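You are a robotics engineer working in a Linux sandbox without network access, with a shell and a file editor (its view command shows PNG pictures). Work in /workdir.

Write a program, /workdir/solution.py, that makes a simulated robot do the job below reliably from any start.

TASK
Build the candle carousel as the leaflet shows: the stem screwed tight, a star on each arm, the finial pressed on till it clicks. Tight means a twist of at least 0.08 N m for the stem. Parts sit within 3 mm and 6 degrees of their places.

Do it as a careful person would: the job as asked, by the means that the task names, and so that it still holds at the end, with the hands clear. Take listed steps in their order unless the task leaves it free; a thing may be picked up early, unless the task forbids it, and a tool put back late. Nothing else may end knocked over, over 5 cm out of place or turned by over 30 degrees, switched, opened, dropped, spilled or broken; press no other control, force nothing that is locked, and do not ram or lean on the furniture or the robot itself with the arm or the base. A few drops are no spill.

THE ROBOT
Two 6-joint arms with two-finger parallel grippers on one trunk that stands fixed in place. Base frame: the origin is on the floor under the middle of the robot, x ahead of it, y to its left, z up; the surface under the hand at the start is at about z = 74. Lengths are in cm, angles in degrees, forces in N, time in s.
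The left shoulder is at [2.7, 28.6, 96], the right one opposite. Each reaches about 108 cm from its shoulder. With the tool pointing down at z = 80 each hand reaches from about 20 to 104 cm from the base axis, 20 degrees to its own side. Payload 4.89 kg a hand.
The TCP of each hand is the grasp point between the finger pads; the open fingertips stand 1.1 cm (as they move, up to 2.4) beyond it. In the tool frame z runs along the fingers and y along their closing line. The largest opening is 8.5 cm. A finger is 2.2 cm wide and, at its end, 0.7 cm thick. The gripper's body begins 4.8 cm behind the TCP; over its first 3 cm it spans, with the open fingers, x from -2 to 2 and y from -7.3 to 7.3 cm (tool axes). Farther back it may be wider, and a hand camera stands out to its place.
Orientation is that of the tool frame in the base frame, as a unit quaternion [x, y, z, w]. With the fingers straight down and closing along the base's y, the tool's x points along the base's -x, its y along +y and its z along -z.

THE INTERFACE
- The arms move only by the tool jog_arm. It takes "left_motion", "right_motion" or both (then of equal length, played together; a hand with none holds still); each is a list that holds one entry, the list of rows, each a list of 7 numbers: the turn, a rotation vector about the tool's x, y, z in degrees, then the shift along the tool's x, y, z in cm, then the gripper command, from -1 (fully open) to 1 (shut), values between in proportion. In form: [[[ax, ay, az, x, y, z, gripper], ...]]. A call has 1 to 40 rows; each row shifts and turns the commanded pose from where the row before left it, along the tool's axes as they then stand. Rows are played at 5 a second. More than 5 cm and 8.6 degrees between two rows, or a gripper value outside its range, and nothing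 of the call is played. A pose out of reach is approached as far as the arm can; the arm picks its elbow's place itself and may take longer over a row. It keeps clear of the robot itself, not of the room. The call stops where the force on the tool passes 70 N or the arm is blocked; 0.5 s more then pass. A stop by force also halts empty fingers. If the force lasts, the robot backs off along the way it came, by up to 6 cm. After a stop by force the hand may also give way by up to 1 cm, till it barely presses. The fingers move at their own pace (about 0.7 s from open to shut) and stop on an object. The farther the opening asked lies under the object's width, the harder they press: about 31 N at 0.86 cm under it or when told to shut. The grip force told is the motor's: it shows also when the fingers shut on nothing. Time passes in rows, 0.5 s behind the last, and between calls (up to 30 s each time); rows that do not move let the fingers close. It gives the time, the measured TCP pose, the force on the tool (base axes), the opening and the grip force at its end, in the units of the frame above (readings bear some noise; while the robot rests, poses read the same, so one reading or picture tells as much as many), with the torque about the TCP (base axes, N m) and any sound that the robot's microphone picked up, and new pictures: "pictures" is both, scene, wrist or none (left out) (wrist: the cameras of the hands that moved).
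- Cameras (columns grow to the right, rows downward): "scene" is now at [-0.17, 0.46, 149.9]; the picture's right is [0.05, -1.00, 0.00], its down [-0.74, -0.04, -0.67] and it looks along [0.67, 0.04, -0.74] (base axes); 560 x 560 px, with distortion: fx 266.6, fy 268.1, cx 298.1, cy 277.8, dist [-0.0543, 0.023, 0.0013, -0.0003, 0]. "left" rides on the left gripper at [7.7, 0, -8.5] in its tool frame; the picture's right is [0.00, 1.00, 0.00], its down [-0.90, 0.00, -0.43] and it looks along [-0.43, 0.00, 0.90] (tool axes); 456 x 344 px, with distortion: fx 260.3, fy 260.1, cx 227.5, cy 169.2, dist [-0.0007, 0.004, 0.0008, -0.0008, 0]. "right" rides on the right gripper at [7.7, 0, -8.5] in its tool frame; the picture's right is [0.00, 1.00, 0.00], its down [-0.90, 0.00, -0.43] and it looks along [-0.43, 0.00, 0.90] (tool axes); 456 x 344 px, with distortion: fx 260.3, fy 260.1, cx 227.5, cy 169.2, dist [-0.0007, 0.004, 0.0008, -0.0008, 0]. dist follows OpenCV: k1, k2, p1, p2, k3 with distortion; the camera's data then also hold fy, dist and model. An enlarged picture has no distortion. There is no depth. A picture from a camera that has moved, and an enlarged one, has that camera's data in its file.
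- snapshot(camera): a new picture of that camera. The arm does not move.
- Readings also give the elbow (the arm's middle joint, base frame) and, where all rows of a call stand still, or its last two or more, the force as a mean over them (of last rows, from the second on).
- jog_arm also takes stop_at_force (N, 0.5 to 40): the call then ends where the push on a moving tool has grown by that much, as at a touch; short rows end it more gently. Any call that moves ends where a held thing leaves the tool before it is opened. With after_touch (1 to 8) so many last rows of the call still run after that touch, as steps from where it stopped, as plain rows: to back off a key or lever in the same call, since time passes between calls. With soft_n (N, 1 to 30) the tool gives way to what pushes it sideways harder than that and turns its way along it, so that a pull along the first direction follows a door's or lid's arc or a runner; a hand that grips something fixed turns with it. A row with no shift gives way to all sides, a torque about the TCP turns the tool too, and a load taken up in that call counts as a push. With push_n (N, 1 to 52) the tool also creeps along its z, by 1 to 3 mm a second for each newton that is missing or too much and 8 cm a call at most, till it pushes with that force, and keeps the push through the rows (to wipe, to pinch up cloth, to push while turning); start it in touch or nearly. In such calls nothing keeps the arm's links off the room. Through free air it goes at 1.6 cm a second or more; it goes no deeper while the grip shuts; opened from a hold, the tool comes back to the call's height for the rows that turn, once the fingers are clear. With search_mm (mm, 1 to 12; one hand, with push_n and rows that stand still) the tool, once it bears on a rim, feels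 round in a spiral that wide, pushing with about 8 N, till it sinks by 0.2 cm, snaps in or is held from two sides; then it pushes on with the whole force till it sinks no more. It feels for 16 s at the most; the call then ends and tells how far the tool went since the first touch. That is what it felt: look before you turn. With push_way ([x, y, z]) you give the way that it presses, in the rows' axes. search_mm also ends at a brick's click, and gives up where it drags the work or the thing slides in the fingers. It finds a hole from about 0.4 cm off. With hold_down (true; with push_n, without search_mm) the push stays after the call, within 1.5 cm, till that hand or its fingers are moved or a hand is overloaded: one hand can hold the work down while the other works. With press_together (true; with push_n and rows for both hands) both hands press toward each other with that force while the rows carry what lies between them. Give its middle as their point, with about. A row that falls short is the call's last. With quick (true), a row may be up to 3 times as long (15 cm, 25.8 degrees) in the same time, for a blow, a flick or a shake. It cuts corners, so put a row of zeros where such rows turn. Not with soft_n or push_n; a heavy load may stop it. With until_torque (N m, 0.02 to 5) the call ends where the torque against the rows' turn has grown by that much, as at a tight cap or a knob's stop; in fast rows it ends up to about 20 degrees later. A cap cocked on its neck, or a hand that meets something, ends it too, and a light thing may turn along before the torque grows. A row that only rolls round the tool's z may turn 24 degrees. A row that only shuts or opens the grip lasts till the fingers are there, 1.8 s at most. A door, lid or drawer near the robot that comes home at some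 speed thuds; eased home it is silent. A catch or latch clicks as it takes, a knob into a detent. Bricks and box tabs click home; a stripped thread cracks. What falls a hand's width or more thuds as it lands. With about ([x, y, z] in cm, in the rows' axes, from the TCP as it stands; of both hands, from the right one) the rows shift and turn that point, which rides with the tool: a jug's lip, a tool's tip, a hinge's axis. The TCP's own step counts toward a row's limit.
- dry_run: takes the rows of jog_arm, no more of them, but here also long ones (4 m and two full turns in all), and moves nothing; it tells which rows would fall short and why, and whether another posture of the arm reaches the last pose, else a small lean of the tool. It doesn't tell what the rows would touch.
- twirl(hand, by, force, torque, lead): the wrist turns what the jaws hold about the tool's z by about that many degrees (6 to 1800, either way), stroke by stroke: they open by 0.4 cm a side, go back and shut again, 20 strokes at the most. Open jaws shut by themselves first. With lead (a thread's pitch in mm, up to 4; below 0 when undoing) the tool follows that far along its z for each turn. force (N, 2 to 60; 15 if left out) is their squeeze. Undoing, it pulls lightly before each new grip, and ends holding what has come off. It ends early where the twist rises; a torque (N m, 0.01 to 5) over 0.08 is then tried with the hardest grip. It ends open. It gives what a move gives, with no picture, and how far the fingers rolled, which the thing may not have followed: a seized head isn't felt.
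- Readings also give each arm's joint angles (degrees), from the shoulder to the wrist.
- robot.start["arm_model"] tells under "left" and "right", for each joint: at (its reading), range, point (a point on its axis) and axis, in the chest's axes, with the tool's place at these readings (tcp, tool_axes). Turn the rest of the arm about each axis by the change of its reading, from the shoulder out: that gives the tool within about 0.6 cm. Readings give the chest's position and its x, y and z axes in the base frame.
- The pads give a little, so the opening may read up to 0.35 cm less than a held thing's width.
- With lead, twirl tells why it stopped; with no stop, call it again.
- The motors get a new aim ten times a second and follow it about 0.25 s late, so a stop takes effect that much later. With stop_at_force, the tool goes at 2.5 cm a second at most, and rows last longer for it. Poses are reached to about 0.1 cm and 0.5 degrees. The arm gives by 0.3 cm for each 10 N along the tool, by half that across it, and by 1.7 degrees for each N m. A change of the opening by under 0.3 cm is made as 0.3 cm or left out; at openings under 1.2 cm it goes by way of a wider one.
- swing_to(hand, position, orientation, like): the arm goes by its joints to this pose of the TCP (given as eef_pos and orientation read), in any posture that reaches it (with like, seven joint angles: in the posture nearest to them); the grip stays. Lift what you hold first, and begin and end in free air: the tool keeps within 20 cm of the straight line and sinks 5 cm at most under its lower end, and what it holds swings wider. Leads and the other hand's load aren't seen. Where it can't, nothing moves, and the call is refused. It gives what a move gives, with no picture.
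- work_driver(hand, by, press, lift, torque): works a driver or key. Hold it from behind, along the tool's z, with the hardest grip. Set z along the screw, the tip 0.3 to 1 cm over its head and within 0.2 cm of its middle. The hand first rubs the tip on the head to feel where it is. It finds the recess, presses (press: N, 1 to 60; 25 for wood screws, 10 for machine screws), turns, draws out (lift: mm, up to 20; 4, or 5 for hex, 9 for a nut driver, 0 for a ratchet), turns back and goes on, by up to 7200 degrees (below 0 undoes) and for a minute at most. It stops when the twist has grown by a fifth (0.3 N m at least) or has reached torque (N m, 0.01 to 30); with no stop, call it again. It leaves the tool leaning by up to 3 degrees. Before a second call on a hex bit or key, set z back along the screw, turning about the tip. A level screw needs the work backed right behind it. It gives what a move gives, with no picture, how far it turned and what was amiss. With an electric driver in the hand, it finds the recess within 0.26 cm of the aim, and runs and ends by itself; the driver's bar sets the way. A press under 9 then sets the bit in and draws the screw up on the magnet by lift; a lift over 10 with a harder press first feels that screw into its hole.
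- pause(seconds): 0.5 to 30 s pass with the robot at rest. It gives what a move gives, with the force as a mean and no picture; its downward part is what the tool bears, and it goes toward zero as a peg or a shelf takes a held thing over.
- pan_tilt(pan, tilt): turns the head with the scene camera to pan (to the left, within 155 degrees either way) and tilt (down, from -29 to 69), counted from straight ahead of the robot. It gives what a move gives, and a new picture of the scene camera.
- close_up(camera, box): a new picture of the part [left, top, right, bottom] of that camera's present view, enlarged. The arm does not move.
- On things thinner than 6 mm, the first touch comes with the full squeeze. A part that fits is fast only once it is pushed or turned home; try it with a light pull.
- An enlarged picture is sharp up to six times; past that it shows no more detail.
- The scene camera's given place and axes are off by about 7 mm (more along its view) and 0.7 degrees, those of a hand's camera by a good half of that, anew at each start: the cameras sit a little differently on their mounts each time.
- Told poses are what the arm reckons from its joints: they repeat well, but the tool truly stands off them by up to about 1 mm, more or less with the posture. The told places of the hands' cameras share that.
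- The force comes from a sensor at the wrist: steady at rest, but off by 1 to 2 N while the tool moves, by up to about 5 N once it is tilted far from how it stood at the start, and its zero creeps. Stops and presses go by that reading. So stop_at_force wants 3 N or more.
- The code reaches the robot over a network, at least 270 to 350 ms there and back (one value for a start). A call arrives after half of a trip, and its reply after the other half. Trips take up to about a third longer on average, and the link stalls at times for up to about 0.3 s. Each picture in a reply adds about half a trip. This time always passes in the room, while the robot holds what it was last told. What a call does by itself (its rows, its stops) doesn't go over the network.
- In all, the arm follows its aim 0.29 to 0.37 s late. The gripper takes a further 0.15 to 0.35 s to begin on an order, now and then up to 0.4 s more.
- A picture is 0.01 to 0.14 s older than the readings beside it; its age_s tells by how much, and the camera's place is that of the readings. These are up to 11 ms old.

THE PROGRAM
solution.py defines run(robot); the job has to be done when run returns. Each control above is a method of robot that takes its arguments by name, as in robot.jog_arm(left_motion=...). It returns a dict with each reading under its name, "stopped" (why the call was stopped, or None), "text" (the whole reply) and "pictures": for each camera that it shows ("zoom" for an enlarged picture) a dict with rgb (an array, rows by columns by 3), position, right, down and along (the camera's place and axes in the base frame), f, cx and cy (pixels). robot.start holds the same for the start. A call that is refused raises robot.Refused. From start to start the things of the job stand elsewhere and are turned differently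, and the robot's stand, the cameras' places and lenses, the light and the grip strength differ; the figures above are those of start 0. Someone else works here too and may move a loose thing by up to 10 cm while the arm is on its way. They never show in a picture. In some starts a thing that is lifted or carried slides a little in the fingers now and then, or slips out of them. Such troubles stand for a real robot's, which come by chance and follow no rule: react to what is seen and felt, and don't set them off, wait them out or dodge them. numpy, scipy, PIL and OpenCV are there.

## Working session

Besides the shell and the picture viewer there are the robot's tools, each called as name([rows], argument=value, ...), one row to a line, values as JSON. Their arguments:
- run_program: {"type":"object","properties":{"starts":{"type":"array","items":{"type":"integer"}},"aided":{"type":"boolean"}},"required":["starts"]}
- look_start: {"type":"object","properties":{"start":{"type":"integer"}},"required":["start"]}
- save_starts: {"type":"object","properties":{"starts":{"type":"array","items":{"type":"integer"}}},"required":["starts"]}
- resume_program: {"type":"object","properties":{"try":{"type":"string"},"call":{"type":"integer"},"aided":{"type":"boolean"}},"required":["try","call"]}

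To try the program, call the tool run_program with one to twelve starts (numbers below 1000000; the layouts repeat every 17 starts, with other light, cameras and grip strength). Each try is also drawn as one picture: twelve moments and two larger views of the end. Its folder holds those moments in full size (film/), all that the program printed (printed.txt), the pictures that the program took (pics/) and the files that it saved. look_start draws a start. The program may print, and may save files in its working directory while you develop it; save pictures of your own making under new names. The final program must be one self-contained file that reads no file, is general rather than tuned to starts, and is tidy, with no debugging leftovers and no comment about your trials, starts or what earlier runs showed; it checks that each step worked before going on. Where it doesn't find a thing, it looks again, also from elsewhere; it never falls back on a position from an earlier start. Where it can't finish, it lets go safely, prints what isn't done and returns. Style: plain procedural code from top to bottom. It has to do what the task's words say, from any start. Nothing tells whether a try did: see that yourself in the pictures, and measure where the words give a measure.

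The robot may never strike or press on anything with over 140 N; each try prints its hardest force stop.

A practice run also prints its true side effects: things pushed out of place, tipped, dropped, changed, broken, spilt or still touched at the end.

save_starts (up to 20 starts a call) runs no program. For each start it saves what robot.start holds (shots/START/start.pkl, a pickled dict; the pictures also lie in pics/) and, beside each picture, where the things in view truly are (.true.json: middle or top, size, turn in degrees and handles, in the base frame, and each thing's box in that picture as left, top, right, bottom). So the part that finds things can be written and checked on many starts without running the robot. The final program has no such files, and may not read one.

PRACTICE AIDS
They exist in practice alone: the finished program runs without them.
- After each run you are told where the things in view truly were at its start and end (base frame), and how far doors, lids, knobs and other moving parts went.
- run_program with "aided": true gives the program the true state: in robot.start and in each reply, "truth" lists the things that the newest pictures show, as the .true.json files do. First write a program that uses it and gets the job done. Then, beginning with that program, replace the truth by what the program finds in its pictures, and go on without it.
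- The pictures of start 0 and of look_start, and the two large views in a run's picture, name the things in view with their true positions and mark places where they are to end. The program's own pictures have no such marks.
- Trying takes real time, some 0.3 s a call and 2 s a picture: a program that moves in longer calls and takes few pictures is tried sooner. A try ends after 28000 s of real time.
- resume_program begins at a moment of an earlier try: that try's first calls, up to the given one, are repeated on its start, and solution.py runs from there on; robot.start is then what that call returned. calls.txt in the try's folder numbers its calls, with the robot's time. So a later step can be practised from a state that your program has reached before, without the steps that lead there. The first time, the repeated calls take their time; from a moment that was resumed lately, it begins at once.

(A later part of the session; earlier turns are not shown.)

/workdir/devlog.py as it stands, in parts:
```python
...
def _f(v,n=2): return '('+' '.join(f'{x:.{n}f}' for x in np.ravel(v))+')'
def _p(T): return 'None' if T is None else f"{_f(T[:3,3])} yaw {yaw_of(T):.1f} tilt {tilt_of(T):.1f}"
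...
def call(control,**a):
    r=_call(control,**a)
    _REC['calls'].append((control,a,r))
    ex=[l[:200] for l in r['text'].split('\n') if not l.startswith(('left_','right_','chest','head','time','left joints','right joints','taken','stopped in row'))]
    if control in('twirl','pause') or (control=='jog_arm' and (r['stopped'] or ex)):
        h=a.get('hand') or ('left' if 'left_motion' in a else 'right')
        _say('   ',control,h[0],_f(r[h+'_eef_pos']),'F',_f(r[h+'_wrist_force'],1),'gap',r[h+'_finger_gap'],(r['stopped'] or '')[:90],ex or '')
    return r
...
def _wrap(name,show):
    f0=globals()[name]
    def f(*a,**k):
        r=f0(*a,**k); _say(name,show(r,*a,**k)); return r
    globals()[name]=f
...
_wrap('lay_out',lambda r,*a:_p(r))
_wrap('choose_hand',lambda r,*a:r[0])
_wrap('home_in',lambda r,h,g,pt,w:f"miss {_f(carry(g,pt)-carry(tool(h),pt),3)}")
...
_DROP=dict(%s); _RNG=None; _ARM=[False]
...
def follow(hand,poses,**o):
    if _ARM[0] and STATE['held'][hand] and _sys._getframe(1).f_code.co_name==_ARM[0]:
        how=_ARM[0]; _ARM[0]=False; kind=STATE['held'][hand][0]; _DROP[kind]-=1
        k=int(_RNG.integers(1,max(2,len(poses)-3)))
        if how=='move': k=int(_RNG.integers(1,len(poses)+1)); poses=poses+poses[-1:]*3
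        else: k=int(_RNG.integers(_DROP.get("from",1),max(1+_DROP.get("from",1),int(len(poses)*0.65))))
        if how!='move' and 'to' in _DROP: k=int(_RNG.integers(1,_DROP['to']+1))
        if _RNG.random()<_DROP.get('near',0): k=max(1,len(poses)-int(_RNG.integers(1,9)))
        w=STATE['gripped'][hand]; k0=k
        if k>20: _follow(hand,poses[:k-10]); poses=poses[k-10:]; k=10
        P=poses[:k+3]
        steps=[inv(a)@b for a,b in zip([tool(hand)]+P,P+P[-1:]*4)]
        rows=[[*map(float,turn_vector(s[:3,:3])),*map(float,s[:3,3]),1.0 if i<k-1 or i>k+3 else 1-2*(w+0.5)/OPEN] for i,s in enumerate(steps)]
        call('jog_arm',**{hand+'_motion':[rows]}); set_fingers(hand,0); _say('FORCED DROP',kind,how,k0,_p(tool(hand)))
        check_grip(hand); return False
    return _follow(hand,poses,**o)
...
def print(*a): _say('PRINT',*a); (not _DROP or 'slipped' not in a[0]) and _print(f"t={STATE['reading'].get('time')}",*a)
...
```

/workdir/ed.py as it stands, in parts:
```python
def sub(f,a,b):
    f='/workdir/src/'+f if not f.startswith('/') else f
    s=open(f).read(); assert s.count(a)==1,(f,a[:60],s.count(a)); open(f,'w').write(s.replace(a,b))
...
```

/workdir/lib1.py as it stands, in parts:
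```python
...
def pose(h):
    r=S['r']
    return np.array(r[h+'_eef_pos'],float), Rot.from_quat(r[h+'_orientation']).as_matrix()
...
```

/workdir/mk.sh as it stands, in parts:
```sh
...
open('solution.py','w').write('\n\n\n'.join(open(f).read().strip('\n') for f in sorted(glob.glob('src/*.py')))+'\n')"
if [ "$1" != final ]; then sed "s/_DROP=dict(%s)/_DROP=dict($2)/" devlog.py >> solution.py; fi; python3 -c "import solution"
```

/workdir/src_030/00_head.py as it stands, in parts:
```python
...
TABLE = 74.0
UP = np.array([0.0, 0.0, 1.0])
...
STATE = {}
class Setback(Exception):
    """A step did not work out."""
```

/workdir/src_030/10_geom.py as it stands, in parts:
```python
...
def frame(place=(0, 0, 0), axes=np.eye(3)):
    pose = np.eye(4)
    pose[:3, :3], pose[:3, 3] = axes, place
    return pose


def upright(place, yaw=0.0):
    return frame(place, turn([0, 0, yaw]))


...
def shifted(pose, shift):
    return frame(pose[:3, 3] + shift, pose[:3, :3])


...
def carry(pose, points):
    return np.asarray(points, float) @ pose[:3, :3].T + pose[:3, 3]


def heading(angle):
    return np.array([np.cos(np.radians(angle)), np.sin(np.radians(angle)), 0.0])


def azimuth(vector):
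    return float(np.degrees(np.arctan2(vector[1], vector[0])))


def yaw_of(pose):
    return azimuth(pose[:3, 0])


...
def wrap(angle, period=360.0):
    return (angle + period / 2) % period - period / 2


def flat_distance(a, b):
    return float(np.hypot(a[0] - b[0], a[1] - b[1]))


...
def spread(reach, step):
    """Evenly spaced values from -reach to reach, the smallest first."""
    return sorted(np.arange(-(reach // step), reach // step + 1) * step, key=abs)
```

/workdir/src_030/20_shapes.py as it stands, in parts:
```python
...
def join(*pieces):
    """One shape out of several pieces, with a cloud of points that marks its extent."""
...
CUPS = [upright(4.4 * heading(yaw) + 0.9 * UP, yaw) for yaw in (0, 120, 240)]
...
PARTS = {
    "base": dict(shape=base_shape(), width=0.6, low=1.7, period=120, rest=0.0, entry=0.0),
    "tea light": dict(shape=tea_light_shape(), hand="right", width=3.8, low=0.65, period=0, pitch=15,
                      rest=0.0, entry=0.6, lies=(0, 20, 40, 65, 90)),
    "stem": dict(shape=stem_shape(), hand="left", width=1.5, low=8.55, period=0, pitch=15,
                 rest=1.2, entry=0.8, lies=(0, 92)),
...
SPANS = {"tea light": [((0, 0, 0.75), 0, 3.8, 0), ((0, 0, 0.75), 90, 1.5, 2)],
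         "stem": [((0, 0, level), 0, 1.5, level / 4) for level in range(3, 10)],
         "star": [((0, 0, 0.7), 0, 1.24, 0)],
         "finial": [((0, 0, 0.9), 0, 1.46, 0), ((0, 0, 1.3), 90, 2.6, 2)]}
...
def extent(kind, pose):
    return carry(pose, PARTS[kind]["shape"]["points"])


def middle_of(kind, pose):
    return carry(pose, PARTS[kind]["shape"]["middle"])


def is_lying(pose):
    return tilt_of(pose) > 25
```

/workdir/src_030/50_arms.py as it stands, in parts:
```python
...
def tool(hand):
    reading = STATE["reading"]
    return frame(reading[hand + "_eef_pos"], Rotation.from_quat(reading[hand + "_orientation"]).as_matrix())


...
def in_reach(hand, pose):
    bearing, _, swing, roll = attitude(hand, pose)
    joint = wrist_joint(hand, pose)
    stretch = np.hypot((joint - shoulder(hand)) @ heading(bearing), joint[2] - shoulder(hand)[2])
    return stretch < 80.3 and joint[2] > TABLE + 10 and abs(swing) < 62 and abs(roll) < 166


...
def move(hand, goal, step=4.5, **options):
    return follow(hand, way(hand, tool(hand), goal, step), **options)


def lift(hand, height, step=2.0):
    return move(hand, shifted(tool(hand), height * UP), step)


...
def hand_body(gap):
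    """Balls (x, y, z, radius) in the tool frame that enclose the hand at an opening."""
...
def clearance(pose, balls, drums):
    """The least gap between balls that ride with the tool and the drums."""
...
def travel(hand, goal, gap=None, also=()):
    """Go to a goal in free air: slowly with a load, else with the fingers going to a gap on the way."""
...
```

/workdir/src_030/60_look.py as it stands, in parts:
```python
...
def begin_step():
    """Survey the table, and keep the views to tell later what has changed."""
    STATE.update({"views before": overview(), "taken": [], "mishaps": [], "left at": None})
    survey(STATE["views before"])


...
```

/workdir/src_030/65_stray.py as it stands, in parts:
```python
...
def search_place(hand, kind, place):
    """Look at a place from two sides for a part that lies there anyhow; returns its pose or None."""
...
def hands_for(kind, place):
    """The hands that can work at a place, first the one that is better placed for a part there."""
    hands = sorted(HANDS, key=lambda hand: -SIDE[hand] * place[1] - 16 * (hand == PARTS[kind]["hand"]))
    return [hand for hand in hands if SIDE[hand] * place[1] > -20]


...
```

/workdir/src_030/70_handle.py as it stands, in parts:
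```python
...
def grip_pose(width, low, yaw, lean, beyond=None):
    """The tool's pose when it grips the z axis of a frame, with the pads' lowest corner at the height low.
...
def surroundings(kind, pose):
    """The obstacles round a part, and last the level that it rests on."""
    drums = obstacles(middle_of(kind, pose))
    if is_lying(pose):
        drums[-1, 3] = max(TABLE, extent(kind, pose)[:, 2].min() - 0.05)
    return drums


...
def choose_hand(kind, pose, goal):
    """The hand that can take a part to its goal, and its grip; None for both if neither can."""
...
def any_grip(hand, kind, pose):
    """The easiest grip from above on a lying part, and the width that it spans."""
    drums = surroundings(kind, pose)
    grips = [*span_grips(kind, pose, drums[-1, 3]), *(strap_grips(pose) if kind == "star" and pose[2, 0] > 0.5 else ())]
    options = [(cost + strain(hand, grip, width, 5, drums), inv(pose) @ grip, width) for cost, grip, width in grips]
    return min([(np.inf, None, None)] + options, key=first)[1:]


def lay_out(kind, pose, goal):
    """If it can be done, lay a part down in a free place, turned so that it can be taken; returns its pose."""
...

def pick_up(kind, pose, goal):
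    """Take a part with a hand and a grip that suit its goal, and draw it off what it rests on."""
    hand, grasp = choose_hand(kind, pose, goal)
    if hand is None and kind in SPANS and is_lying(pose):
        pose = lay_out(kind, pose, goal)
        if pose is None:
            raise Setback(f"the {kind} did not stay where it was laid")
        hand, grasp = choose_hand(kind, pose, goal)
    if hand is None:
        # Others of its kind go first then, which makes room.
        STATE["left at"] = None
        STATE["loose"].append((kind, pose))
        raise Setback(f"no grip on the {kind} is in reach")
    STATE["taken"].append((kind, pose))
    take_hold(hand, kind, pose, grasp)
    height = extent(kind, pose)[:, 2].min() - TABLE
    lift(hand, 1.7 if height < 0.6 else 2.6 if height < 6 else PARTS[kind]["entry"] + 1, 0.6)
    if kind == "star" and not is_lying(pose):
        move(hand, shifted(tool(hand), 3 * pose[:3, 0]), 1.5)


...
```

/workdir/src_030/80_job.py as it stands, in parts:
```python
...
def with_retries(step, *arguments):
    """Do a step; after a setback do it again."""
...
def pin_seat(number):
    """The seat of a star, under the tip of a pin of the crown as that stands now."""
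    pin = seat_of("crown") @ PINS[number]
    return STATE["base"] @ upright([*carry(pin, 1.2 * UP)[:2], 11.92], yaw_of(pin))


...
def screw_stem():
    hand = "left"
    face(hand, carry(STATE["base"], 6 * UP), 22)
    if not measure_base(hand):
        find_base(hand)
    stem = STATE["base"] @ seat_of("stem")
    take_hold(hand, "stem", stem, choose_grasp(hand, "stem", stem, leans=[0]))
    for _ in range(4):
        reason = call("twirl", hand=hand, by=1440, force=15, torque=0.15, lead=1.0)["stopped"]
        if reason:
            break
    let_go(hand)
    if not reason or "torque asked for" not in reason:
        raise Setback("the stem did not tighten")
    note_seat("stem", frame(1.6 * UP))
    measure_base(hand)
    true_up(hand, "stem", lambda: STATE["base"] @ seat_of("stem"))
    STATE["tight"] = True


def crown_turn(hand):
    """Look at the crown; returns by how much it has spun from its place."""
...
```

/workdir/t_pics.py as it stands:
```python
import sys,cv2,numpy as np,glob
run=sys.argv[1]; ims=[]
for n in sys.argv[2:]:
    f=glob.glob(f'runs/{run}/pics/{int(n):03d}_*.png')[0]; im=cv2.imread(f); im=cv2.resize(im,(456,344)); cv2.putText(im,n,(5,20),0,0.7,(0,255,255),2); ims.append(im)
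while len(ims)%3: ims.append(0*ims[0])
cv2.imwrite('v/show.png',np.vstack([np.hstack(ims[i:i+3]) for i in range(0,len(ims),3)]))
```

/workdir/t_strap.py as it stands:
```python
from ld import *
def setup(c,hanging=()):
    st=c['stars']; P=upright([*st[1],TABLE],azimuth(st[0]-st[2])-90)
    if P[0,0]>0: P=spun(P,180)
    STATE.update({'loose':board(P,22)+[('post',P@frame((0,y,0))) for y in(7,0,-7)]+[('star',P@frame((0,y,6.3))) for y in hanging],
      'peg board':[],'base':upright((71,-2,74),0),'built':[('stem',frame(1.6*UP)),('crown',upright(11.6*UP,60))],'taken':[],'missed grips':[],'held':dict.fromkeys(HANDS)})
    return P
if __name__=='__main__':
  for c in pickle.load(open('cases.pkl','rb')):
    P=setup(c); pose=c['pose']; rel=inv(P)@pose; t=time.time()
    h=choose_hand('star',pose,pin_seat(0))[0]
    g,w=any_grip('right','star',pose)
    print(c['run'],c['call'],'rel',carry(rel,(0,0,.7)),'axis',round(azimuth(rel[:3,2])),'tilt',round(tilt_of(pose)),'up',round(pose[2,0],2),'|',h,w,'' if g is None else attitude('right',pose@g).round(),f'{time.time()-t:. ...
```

```bash
cd /workdir && cat > t_push.py <<'E'
from t_strap import *
def shoves(pose, drums):
    """The ways to shove one end of a lying star while the other trails: how hemmed in it is then, the end, the shove."""
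    ends = carry(pose, [(0, 0, 0.7), (0.92, 0, -2.72)])
    walls, girth = drums[drums[:, 3] > ends[0, 2]], np.array([0.7, 0.15, 1.3])
    for end, angle, length in product((0, 1), range(0, 360, 15), (2, 3, 4)):
        now, rooms = ends[:, :2].copy(), []
        for _ in range(2 * length + 1):
            spine = np.linspace(*now, 3)[:, None]
            rooms.append((norm(spine - walls[:, :2], axis=2) - walls[:, 2]).min(axis=1) - girth)
            now[end] += 0.5 * heading(angle)[:2]
            now[1 - end] = now[end] + flat_distance(*ends) * heading(azimuth(now[1 - end] - now[end]))[:2]
        if np.all(rooms > np.minimum(rooms[0], 0) - 0.1):
            yield (np.minimum(rooms[0], 3) - np.minimum(rooms[-1], 3)) @ [1, 0.7, 0.2] + 0.05 * length, ends[end], angle, length
def stroke(hand,pose):
    drums, fingers = surroundings("star", pose), hand_body(0)
    own = np.insert(extent("star", pose), 2, 0.0, axis=1)
    best=(0,None)
    for cost, aim, angle, length in sorted(shoves(pose, drums), key=first):
        if cost>=best[0]: break
        for level, back, yaw, lean in product((drums[-1,3]+0.2, TABLE+1.4), (2.2, 2.7, 3.2), range(-90, 91, 30), (0,15,30,45)):
            if level > aim[2] - 0.15: continue
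            start = upright((aim - back * heading(angle))*[1,1,0]) @ grip_pose(0, level, yaw, lean)
            if not 0.1 < clearance(start, fingers, own): continue
            poses=[shifted(start, s*heading(angle)) for s in np.linspace(0,length+0.5,5)]
            room=min(clearance(p, fingers, drums[:-1]) for p in poses)
            if room>0.1 and all(in_reach(hand,shifted(p,4*UP)) and in_reach(hand,p) for p in poses[::4]):
                c=cost+2*max(0,0.6-room)+lean/100+back/5-0.4
                if c<best[0]: best=(c,dict(end=aim,angle=angle,length=length,level=level-74,back=back,yaw=yaw,lean=lean,room=room,cost=cost))
    return best
if __name__=='__main__':
  for c in pickle.load(open('cases.pkl','rb')):
    P=setup(c); pose=c['pose']; rel=inv(P)@pose
    g,w=any_grip('right','star',pose)
    if w is not None and 'all' not in sys.argv: continue
    t=time.time(); k,b=stroke('right',pose)
    print(c['run'],c['call'],'rel',carry(rel,(0,0,.7)).round(1),'plate',carry(rel,(.92,0,-2.72)).round(1),'up',round(pose[2,0],2),w,'|',round(k,1),b and (carry(inv(P),b['end']).round(1),'dir',round(wrap(b['angle']-yaw_of(P))),{k:round(v,2) for k,v in b.items() if k not in('end','angle')}),f'{time.time()-t:.1f}s')
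E
python3 t_push.py all
```

```text
/020_start8 751 rel [-3.7 10.1 -0.8] plate [-4.6  6.7 -0.4] up 0.49 None | 0 None 0.0s
021_start14 236 rel [ 5.9 -9.3  1. ] plate [ 5.3 -5.9  0.1] up -1.0 1.24 | -1.9 (array([ 5.9, -9.3,  1. ]), 'dir', -73, {'length': 4, 'level': np.float64(0.21), 'back': 2.2, 'yaw': 60, 'lean': 0, 'room': 0.37, 'cost': np.float64(-2.4)}) 0.7s
024_start35 306 rel [-1.4 -5.3  9. ] plate [-0.1 -8.6  8.5] up -0.63 None | 0 None 0.0s
024_start37 237 rel [-2.9 10.8  4.5] plate [-2.2  7.4  3.9] up -0.46 1.24 | -0.6 (array([-2.9, 10.8,  4.5]), 'dir', 179, {'length': 4, 'level': np.float64(2.54), 'back': 2.7, 'yaw': -90, 'lean': 0, 'room': 0.97, 'cost': np.float64(-0.74)}) 1.6s
025_start54 176 rel [-1.2  9.6  1.9] plate [2.  7.9 2. ] up 0.9 1.24 | -2.0 (array([-1.2,  9.6,  1.9]), 'dir', 44, {'length': 4, 'level': 1.4, 'back': 2.2, 'yaw': 90, 'lean': 30, 'room': 0.21, 'cost': np.float64(-3.12)}) 1.1s
026_start56 362 rel [ 4.8 -1.   0.8] plate [ 7.  -3.7  0.6] up 0.95 0.28 | -2.1 (array([ 7. , -3.7,  0.6]), 'dir', -32, {'length': 4, 'level': np.float64(0.2), 'back': 2.2, 'yaw': -30, 'lean': 45, 'room': 0.33, 'cost': np.float64(-3.16)}) 0.9s
026_start56 382 rel [5.1 0.7 0.7] plate [ 4.6 -2.8  1. ] up 0.82 0.28 | 0 None 0.9s
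026_start56 518 rel [4.8 1.3 0.7] plate [ 4.5 -2.2  1.1] up 0.79 0.28 | 0 None 1.0s
026_start56 537 rel [4.5 2.4 0.8] plate [3.8 5.6 2. ] up 0.6 None | -2.2 (array([3.8, 5.6, 2. ]), 'dir', 13, {'length': 4, 'level': 1.4, 'back': 2.2, 'yaw': -60, 'lean': 15, 'room': 0.18, 'cost': np.float64(-3.21)}) 0.8s
026_start56 574 rel [4.4 2.5 0.7] plate [ 4.7 -1.   0.9] up 0.9 0.28 | 0 None 0.9s
026_start56 595 rel [ 3.8 -4.8  1.9] plate [ 5.  -1.6  0.8] up -0.9 1.24 | 0 None 1.0s
026_start56 719 rel [4.3 2.2 0.7] plate [4.7 5.7 0.8] up -0.71 None | 0 None 1.3s
026_start57 282 rel [  2.9 -14.8   0.9] plate [  6.2 -13.8   0.2] up -1.0 1.24 | -0.0 (array([  2.9, -14.8,   0.9]), 'dir', -36, {'length': 2, 'level': np.float64(0.2), 'back': 2.2, 'yaw': -90, 'lean': 0, 'room': 1.03, 'cost': np.float64(-0.06)}) 0.5s
026_start59 301 rel [ 5.5 -2.6  0.8] plate [ 8.9 -3.4  0.6] up 0.95 1.24 | -1.7 (array([ 8.9, -3.4,  0.6]), 'dir', -61, {'length': 3, 'level': np.float64(0.2), 'back': 2.2, 'yaw': 60, 'lean': 0, 'room': 2.08, 'cost': np.float64(-1.71)}) 0.6s
026_start62 282 rel [4.2 3.2 0.6] plate [ 3.9 -0.3  1.1] up 0.77 0.28 | 0 None 0.9s
028_start63 237 rel [8.1 0.5 0.8] plate [6.7 3.8 0.6] up 0.95 1.24 | -0.1 (array([8.1, 0.5, 0.8]), 'dir', -25, {'length': 3, 'level': np.float64(0.2), 'back': 2.2, 'yaw': -90, 'lean': 0, 'room': 0.89, 'cost': np.float64(-0.12)}) 0.9s
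028_start63 299 rel [-0.9  2.   1.9] plate [ 1.5 -0.6  1.9] up 0.94 None | 0 None 1.1s
028_start64 169 rel [ 1.  -1.4  1.8] plate [2.2 2.  2.1] up 0.91 None | -1.6 (array([2.2, 2. , 2.1]), 'dir', -21, {'length': 4, 'level': 1.4, 'back': 2.7, 'yaw': 90, 'lean': 15, 'room': 0.18, 'cost': np.float64(-2.78)}) 1.7s
028_start64 232 rel [ 8.8 -8.4  0.9] plate [ 5.3 -8.6  0.1] up -1.0 1.24 | -0.3 (array([ 8.8, -8.4,  0.9]), 'dir', -21, {'length': 3, 'level': np.float64(0.2), 'back': 2.2, 'yaw': 0, 'lean': 0, 'room': 1.85, 'cost': np.float64(-0.37)}) 0.4s
028_start64 324 rel [-5.2  3.7  0.6] plate [-2.6  5.9  1.5] up 1.0 None | 0 None 1.1s
028_start64 334 rel [-6.1  4.2  0.7] plate [-4.7  7.3  1.7] up 0.08 1.24 | -1.2 (array([-4.7,  7.3,  1.7]), 'dir', -111, {'length': 4, 'level': 1.4, 'back': 2.7, 'yaw': 30, 'lean': 15, 'room': 0.18, 'cost': np.float64(-2.34)}) 1.8s
028_start64 344 rel [-7.   5.2  0.9] plate [-6.6  8.6  0.2] up -1.0 None | -0.2 (array([-7. ,  5.2,  0.9]), 'dir', -126, {'length': 3, 'level': np.float64(0.2), 'back': 2.2, 'yaw': 0, 'lean': 15, 'room': 0.94, 'cost': np.float64(-0.38)}) 0.8s
028_start65 265 rel [ 0.9 -2.8  2. ] plate [ 4.  -1.4  1. ] up 0.85 0.28 | -1.1 (array([ 0.9, -2.8,  2. ]), 'dir', 2, {'length': 4, 'level': 1.4, 'back': 2.2, 'yaw': -60, 'lean': 15, 'room': 0.13, 'cost': np.float64(-2.22)}) 1.5s
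028_start66 181 rel [8.6 5.9 1. ] plate [5.1 6.2 0.2] up -1.0 1.24 | -0.4 (array([8.6, 5.9, 1. ]), 'dir', 17, {'length': 3, 'level': np.float64(0.23), 'back': 2.2, 'yaw': -30, 'lean': 0, 'room': 1.55, 'cost': np.float64(-0.41)}) 0.5s
028_start67 203 rel [ 5.6 11.3  0.9] plate [8.4 9.2 0.1] up -1.0 1.24 | -1.2 (array([ 5.6, 11.3,  0.9]), 'dir', -46, {'length': 3, 'level': np.float64(0.2), 'back': 2.2, 'yaw': -90, 'lean': 0, 'room': 0.74, 'cost': np.float64(-1.2)}) 1.3s
028_start67 359 rel [ 1.6 -2.3  1.9] plate [ 5.  -1.8  1.4] up 0.38 None | -0.3 (array([ 1.6, -2.3,  1.9]), 'dir', 44, {'length': 4, 'level': 1.4, 'back': 2.7, 'yaw': 0, 'lean': 45, 'room': 0.25, 'cost': np.float64(-1.61)}) 3.4s
028_start68 185 rel [0.2 5.6 2.1] plate [3.7 5.4 1.4] up 0.9 0.28 | 0 None 4.6s
028_start68 205 rel [0.6 5.4 2.1] plate [4.  6.  1.1] up 0.84 0.28 | 0 None 4.1s
028_start68 296 rel [ 2.4 -9.3  2.1] plate [ 4.8 -6.8  1.2] up 0.87 0.28 | -0.4 (array([ 2.4, -9.3,  2.1]), 'dir', 13, {'length': 2, 'level': 1.4, 'back': 2.2, 'yaw': -60, 'lean': 15, 'room': 0.18, 'cost': np.float64(-1.4)}) 3.9s
029_start69 233 rel [1.3 5.8 2.1] plate [4.6 5.2 0.9] up 0.82 0.28 | 0 None 4.1s
029_start69 306 rel [5.8 6.2 0.9] plate [6.1 2.8 0.2] up -1.0 None | -0.7 (array([5.8, 6.2, 0.9]), 'dir', 62, {'length': 4, 'level': np.float64(0.2), 'back': 2.2, 'yaw': -60, 'lean': 45, 'room': 0.22, 'cost': np.float64(-2.01)}) 1.4s
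029_start71 178 rel [ 1.6 -1.   1.9] plate [1.9 2.5 2.2] up 0.91 0.28 | -1.5 (array([1.9, 2.5, 2.2]), 'dir', -1, {'length': 4, 'level': 1.4, 'back': 3.2, 'yaw': 60, 'lean': 15, 'room': 0.18, 'cost': np.float64(-2.78)}) 3.3s
029_start72 191 rel [-0.1  5.4  2.1] plate [3.3 5.9 1.4] up 0.89 0.28 | 0 None 3.6s
029_start72 232 rel [ 0.9 -1.7  2.1] plate [ 4.3 -2.1  1. ] up 0.84 0.28 | 0 None 4.4s
029_start72 385 rel [0.2 5.3 2.1] plate [3.5 6.2 1.2] up 0.87 0.28 | 0 None 2.5s
029_start72 401 rel [1.1 5.  2.1] plate [4.4 5.6 1.1] up 0.85 0.28 | 0 None 2.4s
029_start73 174 rel [ 4.3 12.9  0.9] plate [ 6.1 10.   0.2] up -1.0 1.24 | -2.0 (array([ 4.3, 12.9,  0.9]), 'dir', -17, {'length': 3, 'level': np.float64(0.2), 'back': 2.2, 'yaw': -60, 'lean': 0, 'room': 0.81, 'cost': np.float64(-2.05)}) 0.7s
029_start73 243 rel [ 4.7 12.   0.9] plate [6.6 9.1 0.2] up -1.0 1.24 | -2.4 (array([ 4.7, 12. ,  0.9]), 'dir', -47, {'length': 4, 'level': np.float64(0.2), 'back': 2.2, 'yaw': -90, 'lean': 0, 'room': 0.73, 'cost': np.float64(-2.45)}) 0.1s
029_start74 225 rel [ 5.8 -9.4  1. ] plate [ 6.4 -6.   0.3] up -1.0 1.24 | -1.7 (array([ 5.8, -9.4,  1. ]), 'dir', 69, {'length': 4, 'level': np.float64(0.22), 'back': 2.2, 'yaw': -60, 'lean': 0, 'room': 0.61, 'cost': np.float64(-1.71)}) 0.8s
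030_start77 213 rel [  4.6 -11.9   0.8] plate [  6.3 -15.    0.9] up 0.92 1.24 | -1.7 (array([  6.3, -15. ,   0.9]), 'dir', -13, {'length': 3, 'level': np.float64(0.2), 'back': 2.2, 'yaw': 30, 'lean': 0, 'room': 2.02, 'cost': np.float64(-1.7)}) 0.8s
```

```bash
cd /workdir && cat > t_push.py <<'E'
from t_strap import *
def shoves(pose, drums):
    ends = carry(pose, [(0, 0, 0.7), (0.92, 0, -2.72)])
    walls, girth = drums[drums[:, 3] > ends[0, 2]], np.array([0.7, 0.15, 1.3])
    for end, angle, length in product((0, 1), range(0, 360, 15), (3, 5)):
        now, rooms = ends[:, :2].copy(), []
        for _ in range(2 * length + 1):
            spine = np.linspace(*now, 3)[:, None]
            rooms.append((norm(spine - walls[:, :2], axis=2) - walls[:, 2]).min(axis=1) - girth)
            now[end] += 0.5 * heading(angle)[:2]
            now[1 - end] = now[end] + flat_distance(*ends) * heading(azimuth(now[1 - end] - now[end]))[:2]
        jam = np.max(np.minimum(rooms[0], 0) - rooms)
        yield (np.minimum(rooms[0], 3) - np.minimum(rooms[-1], 3)) @ [1, 0.7, 0.2] + 3*max(jam,0) + 0.05 * length+end, ends[end], angle, length,jam
def stroke(hand,pose):
    drums, fingers = surroundings("star", pose), hand_body(0)
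    own = np.insert(extent("star", pose), 2, 0.0, axis=1)
    best=(1,None)
    for cost, aim, angle, length,jam in sorted(shoves(pose, drums), key=first):
        if cost>=best[0]: break
        for level, back, aside, yaw, lean in product((drums[-1,3]+0.2, TABLE+1.4), (2.2, 2.7, 3.2), spread(0.7,0.7), range(-90, 91, 30), (0,15,30,45)):
            c=cost+lean/100+back/5-0.44+abs(aside)
            if level > aim[2] - 0.15 or c>=best[0]: continue
            start = upright(carry(upright(aim*[1,1,0],angle),(-back,aside,0))) @ grip_pose(0, level, yaw, lean)
            if not 0.1 < clearance(start, fingers, own): continue
            poses=[shifted(start, s*heading(angle)) for s in np.linspace(0,length+0.5,6)]
            room=min(clearance(p, fingers, drums[:-1]) for p in poses)
            if room>0.1 and all(in_reach(hand,shifted(p,3*UP)) and in_reach(hand,p) for p in poses[::5]):
                c+=2*max(0,0.6-room)
                if c<best[0]: best=(c,dict(end=aim,angle=angle,length=length,level=level-74,back=back,aside=aside,yaw=yaw,lean=lean,room=room,jam=jam))
    return best
if __name__=='__main__':
  for c in pickle.load(open('cases.pkl','rb')):
    P=setup(c); pose=c['pose']; rel=inv(P)@pose
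    g,w=any_grip('right','star',pose)
    if w==1.24: continue
    t=time.time(); k,b=stroke('right',pose)
    print(c['run'],c['call'],'rel',carry(rel,(0,0,.7)).round(1),'plate',carry(rel,(.92,0,-2.72)).round(1),'up',round(pose[2,0],2),w,'|',round(k,1),b and (carry(inv(P),b['end']).round(1),'dir',round(wrap(b['angle']-yaw_of(P))),' '.join(f'{k} {v:.1f}' for k,v in b.items() if k not in('end','angle'))),f'{time.time()-t:.1f}s')
E
python3 t_push.py all
```

```text
/020_start8 751 rel [-3.7 10.1 -0.8] plate [-4.6  6.7 -0.4] up 0.49 None | 1 None 0.1s
024_start35 306 rel [-1.4 -5.3  9. ] plate [-0.1 -8.6  8.5] up -0.63 None | 0.4 (array([-1.4, -5.3,  9. ]), 'dir', -133, 'length 3.0 level 7.3 back 2.7 aside 0.0 yaw 60.0 lean 15.0 room 0.6 jam -19.8') 1.1s
026_start56 362 rel [ 4.8 -1.   0.8] plate [ 7.  -3.7  0.6] up 0.95 0.28 | -1.9 (array([ 7. , -3.7,  0.6]), 'dir', 43, 'length 5.0 level 0.2 back 2.2 aside 0.0 yaw 0.0 lean 0.0 room 0.6 jam -0.5') 3.2s
026_start56 382 rel [5.1 0.7 0.7] plate [ 4.6 -2.8  1. ] up 0.82 0.28 | 0.6 (array([ 4.6, -2.8,  1. ]), 'dir', 88, 'length 5.0 level 0.2 back 2.2 aside -0.7 yaw 0.0 lean 0.0 room 0.4 jam 0.1') 3.7s
026_start56 518 rel [4.8 1.3 0.7] plate [ 4.5 -2.2  1.1] up 0.79 0.28 | 1 None 2.4s
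026_start56 537 rel [4.5 2.4 0.8] plate [3.8 5.6 2. ] up 0.6 None | -2.2 (array([3.8, 5.6, 2. ]), 'dir', 13, 'length 5.0 level 1.4 back 2.2 aside 0.0 yaw -60.0 lean 15.0 room 0.2 jam 0.0') 1.6s
026_start56 574 rel [4.4 2.5 0.7] plate [ 4.7 -1.   0.9] up 0.9 0.28 | 1 None 2.8s
026_start56 719 rel [4.3 2.2 0.7] plate [4.7 5.7 0.8] up -0.71 None | 1 None 3.7s
026_start62 282 rel [4.2 3.2 0.6] plate [ 3.9 -0.3  1.1] up 0.77 0.28 | 1 None 2.3s
028_start63 299 rel [-0.9  2.   1.9] plate [ 1.5 -0.6  1.9] up 0.94 None | -2.3 (array([-0.9,  2. ,  1.9]), 'dir', 5, 'length 5.0 level 1.4 back 2.2 aside 0.7 yaw 90.0 lean 15.0 room 0.2 jam 0.0') 1.0s
028_start64 169 rel [ 1.  -1.4  1.8] plate [2.2 2.  2.1] up 0.91 None | -2.7 (array([ 1. , -1.4,  1.8]), 'dir', 24, 'length 5.0 level 1.4 back 2.2 aside -0.7 yaw -60.0 lean 15.0 room 0.2 jam -0.2') 2.6s
028_start64 324 rel [-5.2  3.7  0.6] plate [-2.6  5.9  1.5] up 1.0 None | -2.2 (array([-5.2,  3.7,  0.6]), 'dir', -111, 'length 5.0 level 0.2 back 2.2 aside -0.7 yaw 30.0 lean 15.0 room 0.3 jam 0.0') 1.5s
028_start64 344 rel [-7.   5.2  0.9] plate [-6.6  8.6  0.2] up -1.0 None | -0.2 (array([-7. ,  5.2,  0.9]), 'dir', -126, 'length 3.0 level 0.2 back 2.2 aside 0.0 yaw 0.0 lean 15.0 room 0.9 jam -1.7') 1.2s
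028_start65 265 rel [ 0.9 -2.8  2. ] plate [ 4.  -1.4  1. ] up 0.85 0.28 | -1.1 (array([ 0.9, -2.8,  2. ]), 'dir', 2, 'length 3.0 level 1.4 back 2.2 aside 0.0 yaw -60.0 lean 15.0 room 0.1 jam -1.3') 2.3s
028_start67 359 rel [ 1.6 -2.3  1.9] plate [ 5.  -1.8  1.4] up 0.38 None | -0.5 (array([ 1.6, -2.3,  1.9]), 'dir', 59, 'length 5.0 level 1.4 back 2.2 aside 0.0 yaw 0.0 lean 30.0 room 0.2 jam -1.0') 4.4s
028_start68 185 rel [0.2 5.6 2.1] plate [3.7 5.4 1.4] up 0.9 0.28 | 0.3 (array([3.7, 5.4, 1.4]), 'dir', -96, 'length 5.0 level 0.9 back 3.2 aside 0.7 yaw 0.0 lean 30.0 room 0.3 jam 0.0') 8.8s
028_start68 205 rel [0.6 5.4 2.1] plate [4.  6.  1.1] up 0.84 0.28 | -2.0 (array([0.6, 5.4, 2.1]), 'dir', 9, 'length 5.0 level 1.4 back 2.2 aside -0.7 yaw -60.0 lean 15.0 room 0.2 jam -0.2') 3.0s
028_start68 296 rel [ 2.4 -9.3  2.1] plate [ 4.8 -6.8  1.2] up 0.87 0.28 | -0.4 (array([ 2.4, -9.3,  2.1]), 'dir', 13, 'length 3.0 level 1.4 back 2.2 aside 0.0 yaw -60.0 lean 15.0 room 0.2 jam -1.8') 2.5s
029_start69 233 rel [1.3 5.8 2.1] plate [4.6 5.2 0.9] up 0.82 0.28 | -1.3 (array([1.3, 5.8, 2.1]), 'dir', 28, 'length 5.0 level 1.4 back 2.2 aside -0.7 yaw -60.0 lean 15.0 room 0.1 jam -0.2') 3.2s
029_start69 306 rel [5.8 6.2 0.9] plate [6.1 2.8 0.2] up -1.0 None | -1.2 (array([5.8, 6.2, 0.9]), 'dir', 77, 'length 5.0 level 0.2 back 2.2 aside 0.0 yaw -60.0 lean 45.0 room 0.6 jam -1.1') 1.8s
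029_start71 178 rel [ 1.6 -1.   1.9] plate [1.9 2.5 2.2] up 0.91 0.28 | -2.3 (array([ 1.6, -1. ,  1.9]), 'dir', 29, 'length 5.0 level 1.4 back 2.2 aside -0.7 yaw -90.0 lean 15.0 room 0.2 jam -0.4') 3.3s
029_start72 191 rel [-0.1  5.4  2.1] plate [3.3 5.9 1.4] up 0.89 0.28 | 1 None 6.2s
029_start72 232 rel [ 0.9 -1.7  2.1] plate [ 4.3 -2.1  1. ] up 0.84 0.28 | -1.3 (array([ 0.9, -1.7,  2.1]), 'dir', 17, 'length 5.0 level 1.4 back 2.2 aside -0.7 yaw -60.0 lean 15.0 room 0.2 jam -0.4') 2.7s
029_start72 385 rel [0.2 5.3 2.1] plate [3.5 6.2 1.2] up 0.87 0.28 | -2.4 (array([0.2, 5.3, 2.1]), 'dir', 21, 'length 5.0 level 1.4 back 2.2 aside -0.7 yaw -60.0 lean 15.0 room 0.1 jam -0.1') 2.1s
029_start72 401 rel [1.1 5.  2.1] plate [4.4 5.6 1.1] up 0.85 0.28 | -1.1 (array([1.1, 5. , 2.1]), 'dir', 32, 'length 5.0 level 1.4 back 2.2 aside -0.7 yaw -60.0 lean 0.0 room 0.2 jam -0.7') 2.9s
```

```bash
cd /workdir && cat > t_push.py <<'E'
from t_strap import *
def best_shove(hand, pose):
    drums, points, fingers = surroundings("star", pose), extent("star", pose), hand_body(0)
    balls, itself = np.pad(PARTS["star"]["shape"]["points"], ((0, 0), (0, 1))), np.insert(points, 2, 0, axis=1)
    ends, best = carry(pose, [(0, 0, 0.7), (0.92, 0, -2.72)]), (np.inf, None)
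    for (rank, end), angle in product(enumerate(ends), range(0, 360, 15)):
        steps, walls = np.outer(range(6), heading(angle)), drums[drums[:, 3] > ends[0, 2]]
        gain = np.mean([min(clearance(shifted(pose, step), balls, walls), 3) for step in steps])
        for level, back, aside, yaw, lean in product((drums[-1, 3] + 0.2, TABLE + 1.4), (2.2, 2.7, 3.2),
                                                     spread(0.7, 0.7), spread(90, 30), (0, 15, 30, 45)):
            cost = rank / 2 + back / 5 + abs(aside) / 2 + lean / 100 - gain
            if level < end[2] - 0.15 and cost < min(best[0],0.6):
                start = upright([*carry(upright(end, angle), (-back, aside, 0))[:2], 0]) @ grip_pose(0, level, yaw, lean)
                stroke = [shifted(start, step) for step in steps]
                if clearance(start, fingers, itself) > 0.1 and all(
                        clearance(place, fingers, drums) > 0.1 and in_reach(hand, shifted(place, 3 * UP)) for place in stroke):
                    best = (cost, dict(end=end,angle=angle,level=level-74,back=back,aside=aside,yaw=yaw,lean=lean,gain=gain))
    return best
if __name__=='__main__':
  for c in pickle.load(open('cases.pkl','rb')):
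    P=setup(c); pose=c['pose']; rel=inv(P)@pose
    g,w=any_grip('right','star',pose)
    if w==1.24: continue
    t=time.time(); k,b=best_shove('right',pose)
    print(c['run'],c['call'],'rel',carry(rel,(0,0,.7)).round(1),'plate',carry(rel,(.92,0,-2.72)).round(1),'up',round(pose[2,0],2),w,'|',round(k,1),b and (carry(inv(P),b['end']).round(1),'dir',round(wrap(b['angle']-yaw_of(P))),' '.join(f'{k} {v:.1f}' for k,v in b.items() if k not in('end','angle'))),f'{time.time()-t:.1f}s')
E
python3 t_push.py all
```

```text
/020_start8 751 rel [-3.7 10.1 -0.8] plate [-4.6  6.7 -0.4] up 0.49 None | inf None 0.0s
024_start35 306 rel [-1.4 -5.3  9. ] plate [-0.1 -8.6  8.5] up -0.63 None | -2.4 (array([-1.4, -5.3,  9. ]), 'dir', -178, 'level 7.3 back 2.2 aside 0.0 yaw 0.0 lean 15.0 gain 3.0') 0.2s
026_start56 362 rel [ 4.8 -1.   0.8] plate [ 7.  -3.7  0.6] up 0.95 0.28 | -1.0 (array([ 7. , -3.7,  0.6]), 'dir', 43, 'level 0.2 back 2.2 aside 0.0 yaw 0.0 lean 0.0 gain 1.9') 0.6s
026_start56 382 rel [5.1 0.7 0.7] plate [ 4.6 -2.8  1. ] up 0.82 0.28 | -0.0 (array([5.1, 0.7, 0.7]), 'dir', -62, 'level 0.2 back 2.2 aside 0.7 yaw 90.0 lean 15.0 gain 1.0') 0.6s
026_start56 518 rel [4.8 1.3 0.7] plate [ 4.5 -2.2  1.1] up 0.79 0.28 | 0.2 (array([4.8, 1.3, 0.7]), 'dir', -77, 'level 0.2 back 2.2 aside 0.7 yaw 0.0 lean 0.0 gain 0.6') 0.8s
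026_start56 537 rel [4.5 2.4 0.8] plate [3.8 5.6 2. ] up 0.6 None | -0.4 (array([3.8, 5.6, 2. ]), 'dir', 28, 'level 1.4 back 2.2 aside 0.0 yaw -60.0 lean 0.0 gain 1.4') 0.7s
026_start56 574 rel [4.4 2.5 0.7] plate [ 4.7 -1.   0.9] up 0.9 0.28 | inf None 0.9s
026_start56 719 rel [4.3 2.2 0.7] plate [4.7 5.7 0.8] up -0.71 None | inf None 0.9s
026_start62 282 rel [4.2 3.2 0.6] plate [ 3.9 -0.3  1.1] up 0.77 0.28 | inf None 0.8s
028_start63 299 rel [-0.9  2.   1.9] plate [ 1.5 -0.6  1.9] up 0.94 None | -0.4 (array([-0.9,  2. ,  1.9]), 'dir', 5, 'level 1.4 back 2.2 aside 0.7 yaw 90.0 lean 15.0 gain 1.4') 0.7s
028_start64 169 rel [ 1.  -1.4  1.8] plate [2.2 2.  2.1] up 0.91 None | -0.8 (array([ 1. , -1.4,  1.8]), 'dir', 24, 'level 1.4 back 2.2 aside -0.7 yaw -60.0 lean 15.0 gain 1.7') 0.8s
028_start64 324 rel [-5.2  3.7  0.6] plate [-2.6  5.9  1.5] up 1.0 None | 0.4 (array([-5.2,  3.7,  0.6]), 'dir', 99, 'level 0.2 back 2.2 aside 0.0 yaw 0.0 lean 15.0 gain 0.2') 0.2s
028_start64 344 rel [-7.   5.2  0.9] plate [-6.6  8.6  0.2] up -1.0 None | -1.7 (array([-7. ,  5.2,  0.9]), 'dir', -126, 'level 0.2 back 3.2 aside 0.0 yaw 0.0 lean 15.0 gain 2.5') 0.4s
028_start65 265 rel [ 0.9 -2.8  2. ] plate [ 4.  -1.4  1. ] up 0.85 0.28 | -1.8 (array([ 0.9, -2.8,  2. ]), 'dir', 2, 'level 1.4 back 2.2 aside 0.0 yaw -60.0 lean 15.0 gain 2.4') 0.8s
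028_start67 359 rel [ 1.6 -2.3  1.9] plate [ 5.  -1.8  1.4] up 0.38 None | -0.9 (array([ 1.6, -2.3,  1.9]), 'dir', 44, 'level 1.4 back 2.7 aside 0.0 yaw 0.0 lean 45.0 gain 1.9') 1.2s
028_start68 185 rel [0.2 5.6 2.1] plate [3.7 5.4 1.4] up 0.9 0.28 | inf None 1.8s
028_start68 205 rel [0.6 5.4 2.1] plate [4.  6.  1.1] up 0.84 0.28 | -0.7 (array([0.6, 5.4, 2.1]), 'dir', 9, 'level 1.4 back 2.2 aside -0.7 yaw -60.0 lean 15.0 gain 1.6') 1.0s
028_start68 296 rel [ 2.4 -9.3  2.1] plate [ 4.8 -6.8  1.2] up 0.87 0.28 | -2.1 (array([ 2.4, -9.3,  2.1]), 'dir', 13, 'level 1.4 back 2.2 aside 0.0 yaw -60.0 lean 15.0 gain 2.7') 0.5s
029_start69 233 rel [1.3 5.8 2.1] plate [4.6 5.2 0.9] up 0.82 0.28 | -0.8 (array([1.3, 5.8, 2.1]), 'dir', 28, 'level 1.4 back 2.2 aside -0.7 yaw -60.0 lean 15.0 gain 1.7') 1.2s
029_start69 306 rel [5.8 6.2 0.9] plate [6.1 2.8 0.2] up -1.0 None | -1.1 (array([5.8, 6.2, 0.9]), 'dir', -58, 'level 0.2 back 2.2 aside 0.7 yaw 0.0 lean 0.0 gain 1.9') 0.5s
029_start71 178 rel [ 1.6 -1.   1.9] plate [1.9 2.5 2.2] up 0.91 0.28 | -1.1 (array([ 1.6, -1. ,  1.9]), 'dir', 29, 'level 1.4 back 2.2 aside -0.7 yaw -90.0 lean 15.0 gain 2.0') 0.9s
029_start72 191 rel [-0.1  5.4  2.1] plate [3.3 5.9 1.4] up 0.89 0.28 | inf None 1.8s
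029_start72 232 rel [ 0.9 -1.7  2.1] plate [ 4.3 -2.1  1. ] up 0.84 0.28 | -0.8 (array([ 0.9, -1.7,  2.1]), 'dir', 17, 'level 1.4 back 2.2 aside -0.7 yaw -60.0 lean 15.0 gain 1.7') 1.1s
029_start72 385 rel [0.2 5.3 2.1] plate [3.5 6.2 1.2] up 0.87 0.28 | -0.3 (array([0.2, 5.3, 2.1]), 'dir', 21, 'level 1.4 back 2.2 aside -0.7 yaw -60.0 lean 15.0 gain 1.3') 1.1s
029_start72 401 rel [1.1 5.  2.1] plate [4.4 5.6 1.1] up 0.85 0.28 | -1.2 (array([1.1, 5. , 2.1]), 'dir', 2, 'level 1.4 back 2.2 aside -0.7 yaw -60.0 lean 15.0 gain 2.1') 0.9s
```

```bash
cd /workdir && cat > e1.py <<'E'
from ed import *
sub('src/70_handle.py','''def pick_up(kind, pose, goal):
    """Take a part with a hand and a grip that suit its goal, and draw it off what it rests on."""
    hand, grasp = choose_hand(kind, pose, goal)
    if hand is None and kind in SPANS and is_lying(pose):
        pose = lay_out(kind, pose, goal)
        if pose is None:
            raise Setback(f"the {kind} did not stay where it was laid")
        hand, grasp = choose_hand(kind, pose, goal)
''','''def best_stroke(hand, pose):
    """The tool poses with which shut fingertips push a lying star to where it has most room, or None."""
    drums, fingers, best = surroundings("star", pose), hand_body(0), (0.6, None)
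    ends, itself = carry(pose, [(0, 0, 0.7), (0.92, 0, -2.72)]), np.insert(extent("star", pose), 2, 0, axis=1)
    balls, walls = np.pad(PARTS["star"]["shape"]["points"], ((0, 0), (0, 1))), drums[drums[:, 3] > ends[0, 2]]
    for (rank, end), angle in product(enumerate(ends), range(0, 360, 15)):
        steps = np.outer(range(8), heading(angle))
        room = np.mean([min(clearance(shifted(pose, step), balls, walls), 3) for step in steps])
        levels = [level for level in (drums[-1, 3] + 0.2, TABLE + 1.4) if level < end[2] - 0.15]
        for level, back, aside, yaw, lean in product(levels, (2.2, 2.7, 3.2), spread(0.7, 0.7), spread(90, 30),
                                                     range(0, 46, 15)):
            cost = rank / 2 + back / 5 + abs(aside) / 2 + lean / 100 - room
            if cost < best[0]:
                start = frame(carry(upright(end, angle), (-back, aside, -end[2]))) @ grip_pose(0, level, yaw, lean)
                stroke = [shifted(start, step) for step in steps]
                if (clearance(start, fingers, itself) > 0.1 and in_reach(hand, shifted(start, 4 * UP))
                        and all(clearance(place, fingers, drums) > 0.1 and in_reach(hand, place) for place in stroke)):
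                    best = (cost, stroke)
    return best[1]


def push_free(kind, pose, goal):
    """If it can be done, push a star away from what keeps the fingers from it; returns its pose."""
    hand = hands_for(kind, middle_of(kind, pose))[0]
    stroke = best_stroke(hand, pose) if kind == "star" else None
    if stroke is None:
        return pose
    STATE["left at"] = pose
    travel(hand, shifted(stroke[0], 3 * UP), 0, also=[(kind, pose)])
    if move(hand, stroke[0], 0.4, stop_at_force=4):
        move(hand, stroke[-1], 0.3, stop_at_force=4)
    STATE["left at"] = shifted(pose, (tool(hand) - stroke[0])[:3, 3] * [1, 1, 0])
    lift(hand, 4)
    return search_place(hand, kind, np.array([*middle_of(kind, STATE["left at"])[:2], TABLE + 0.8]))


def pick_up(kind, pose, goal):
    """Take a part with a hand and a grip that suit its goal, and draw it off what it rests on."""
    hand, grasp = choose_hand(kind, pose, goal)
    for remedy in (lay_out, push_free, lay_out):
        if hand is None and kind in SPANS and is_lying(pose):
            pose = remedy(kind, pose, goal)
            if pose is None:
                raise Setback(f"the {kind} did not stay where it was put")
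            hand, grasp = choose_hand(kind, pose, goal)
''')
sub('src/80_job.py','''    for _ in range(4):
        reason = call("twirl", hand=hand, by=1440, force=15, torque=0.15, lead=1.0)["stopped"]
''','''    # The pads of a weak grip slip short of the higher twist.
    for torque in (0.15, 0.15, 0.12, 0.12):
        reason = call("twirl", hand=hand, by=1440, force=15, torque=torque, lead=1.0)["stopped"]
''')
sub('devlog.py','''_wrap('choose_hand',''','''_wrap('push_free',lambda r,*a:_p(r))
_wrap('best_stroke',lambda r,h,p:'none' if r is None else f"{_p(r[0])} -> {_f(r[-1][:3,3])}")
_wrap('choose_hand',''')
sub('devlog.py','''        if how!='move' and 'to' in _DROP''','''        if how=='move' and _DROP.get('late'): k=len(poses)-3
        if how!='move' and 'to' in _DROP''')
E
python3 e1.py && cat >> devlog.py <<'E'
if _DROP.get('nostrap'):
    def strap_grips(pose): return ()
if _DROP.get('bench'):
    def place_base():
        begin_step(); STATE['built']=[('tea light',c) for c in CUPS]+[('stem',frame(1.6*UP)),('crown',upright(11.6*UP,60))]
        STATE['base']=upright((71.5,-1.9,74),_DROP['yaw']); STATE['tight']=True
        crown_turn('right')
        STATE['built']+=[('star',inv(STATE['base'])@pin_seat(n)) for n in range(_DROP['hung'])]
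        begin_step()
        STATE['loose']=[t for t in STATE['loose'] if t[0]!='star']
        STATE['left at']=upright((*_DROP['bench'],80))
        with_retries(install,'star',lambda:pin_seat(_DROP['hung']))
        raise Setback('halt')
E
awk 'length>120 {print FILENAME": "FNR}' src/*.py; sed -n 262,282p runs/031_start88/calls.txt | tr '\n' ';'; cat runs/031_start88/pics/288_zoom.json | head -c 400;  python3 t_pics.py 031_start88 256 265 271 278 282 284 288 298 299
```

```text
262 856.5 s snapshot;263 859.7 s jog_arm;264 860.0 s close_up;265 864.4 s jog_arm;266 864.7 s close_up;267 874.9 s jog_arm;268 875.1 s close_up;269 883.0 s jog_arm;270 883.3 s close_up;271 890.4 s jog_arm;272 890.7 s close_up;273 893.9 s jog_arm;274 894.2 s close_up;275 897.3 s jog_arm;276 897.6 s close_up;277 901.0 s jog_arm;278 901.2 s snapshot;279 901.7 s snapshot;280 905.3 s jog_arm;281 905.6 s close_up;282 908.0 s jog_arm;{"position": [85.22, -27.03, 89.2], "right": [0.0493, 0.9988, 0.0014], "down": [0.7586, -0.0383, 0.6505], "along": [0.6497, -0.031, -0.7596], "f": 564.2, "cx": 200.9, "cy": 139.6, "age_s": 0.102}Traceback (most recent call last):
  File "/workdir/e1.py", line 2, in <module>
    sub('src/70_handle.py','''def pick_up(kind, pose, goal):
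    ~~~^^^^^^^^^^^^^^^^^^^^^^^^^^^^^^^^^^^^^^^^^^^^^^^^^^^^^
        """Take a part with a hand and a grip that suit its goal, and draw it off what it rests on."""
        ^^^^^^^^^^^^^^^^^^^^^^^^^^^^^^^^^^^^^^^^^^^^^^^^^^^^^^^^^^^^^^^^^^^^^^^^^^^^^^^^^^^^^^^^^^^^^^
    ...<50 lines>...
                hand, grasp = choose_hand(kind, pose, goal)
                ^^^^^^^^^^^^^^^^^^^^^^^^^^^^^^^^^^^^^^^^^^^
    ''')
    ^^^^
  File "/workdir/ed.py", line 3, in sub
    s=open(f).read(); assert s.count(a)==1,(f,a[:60],s.count(a)); open(f,'w').write(s.replace(a,b))
      ~~~~^^^
FileNotFoundError: [Errno 2] No such file or directory: '/workdir/src/src/70_handle.py'
```

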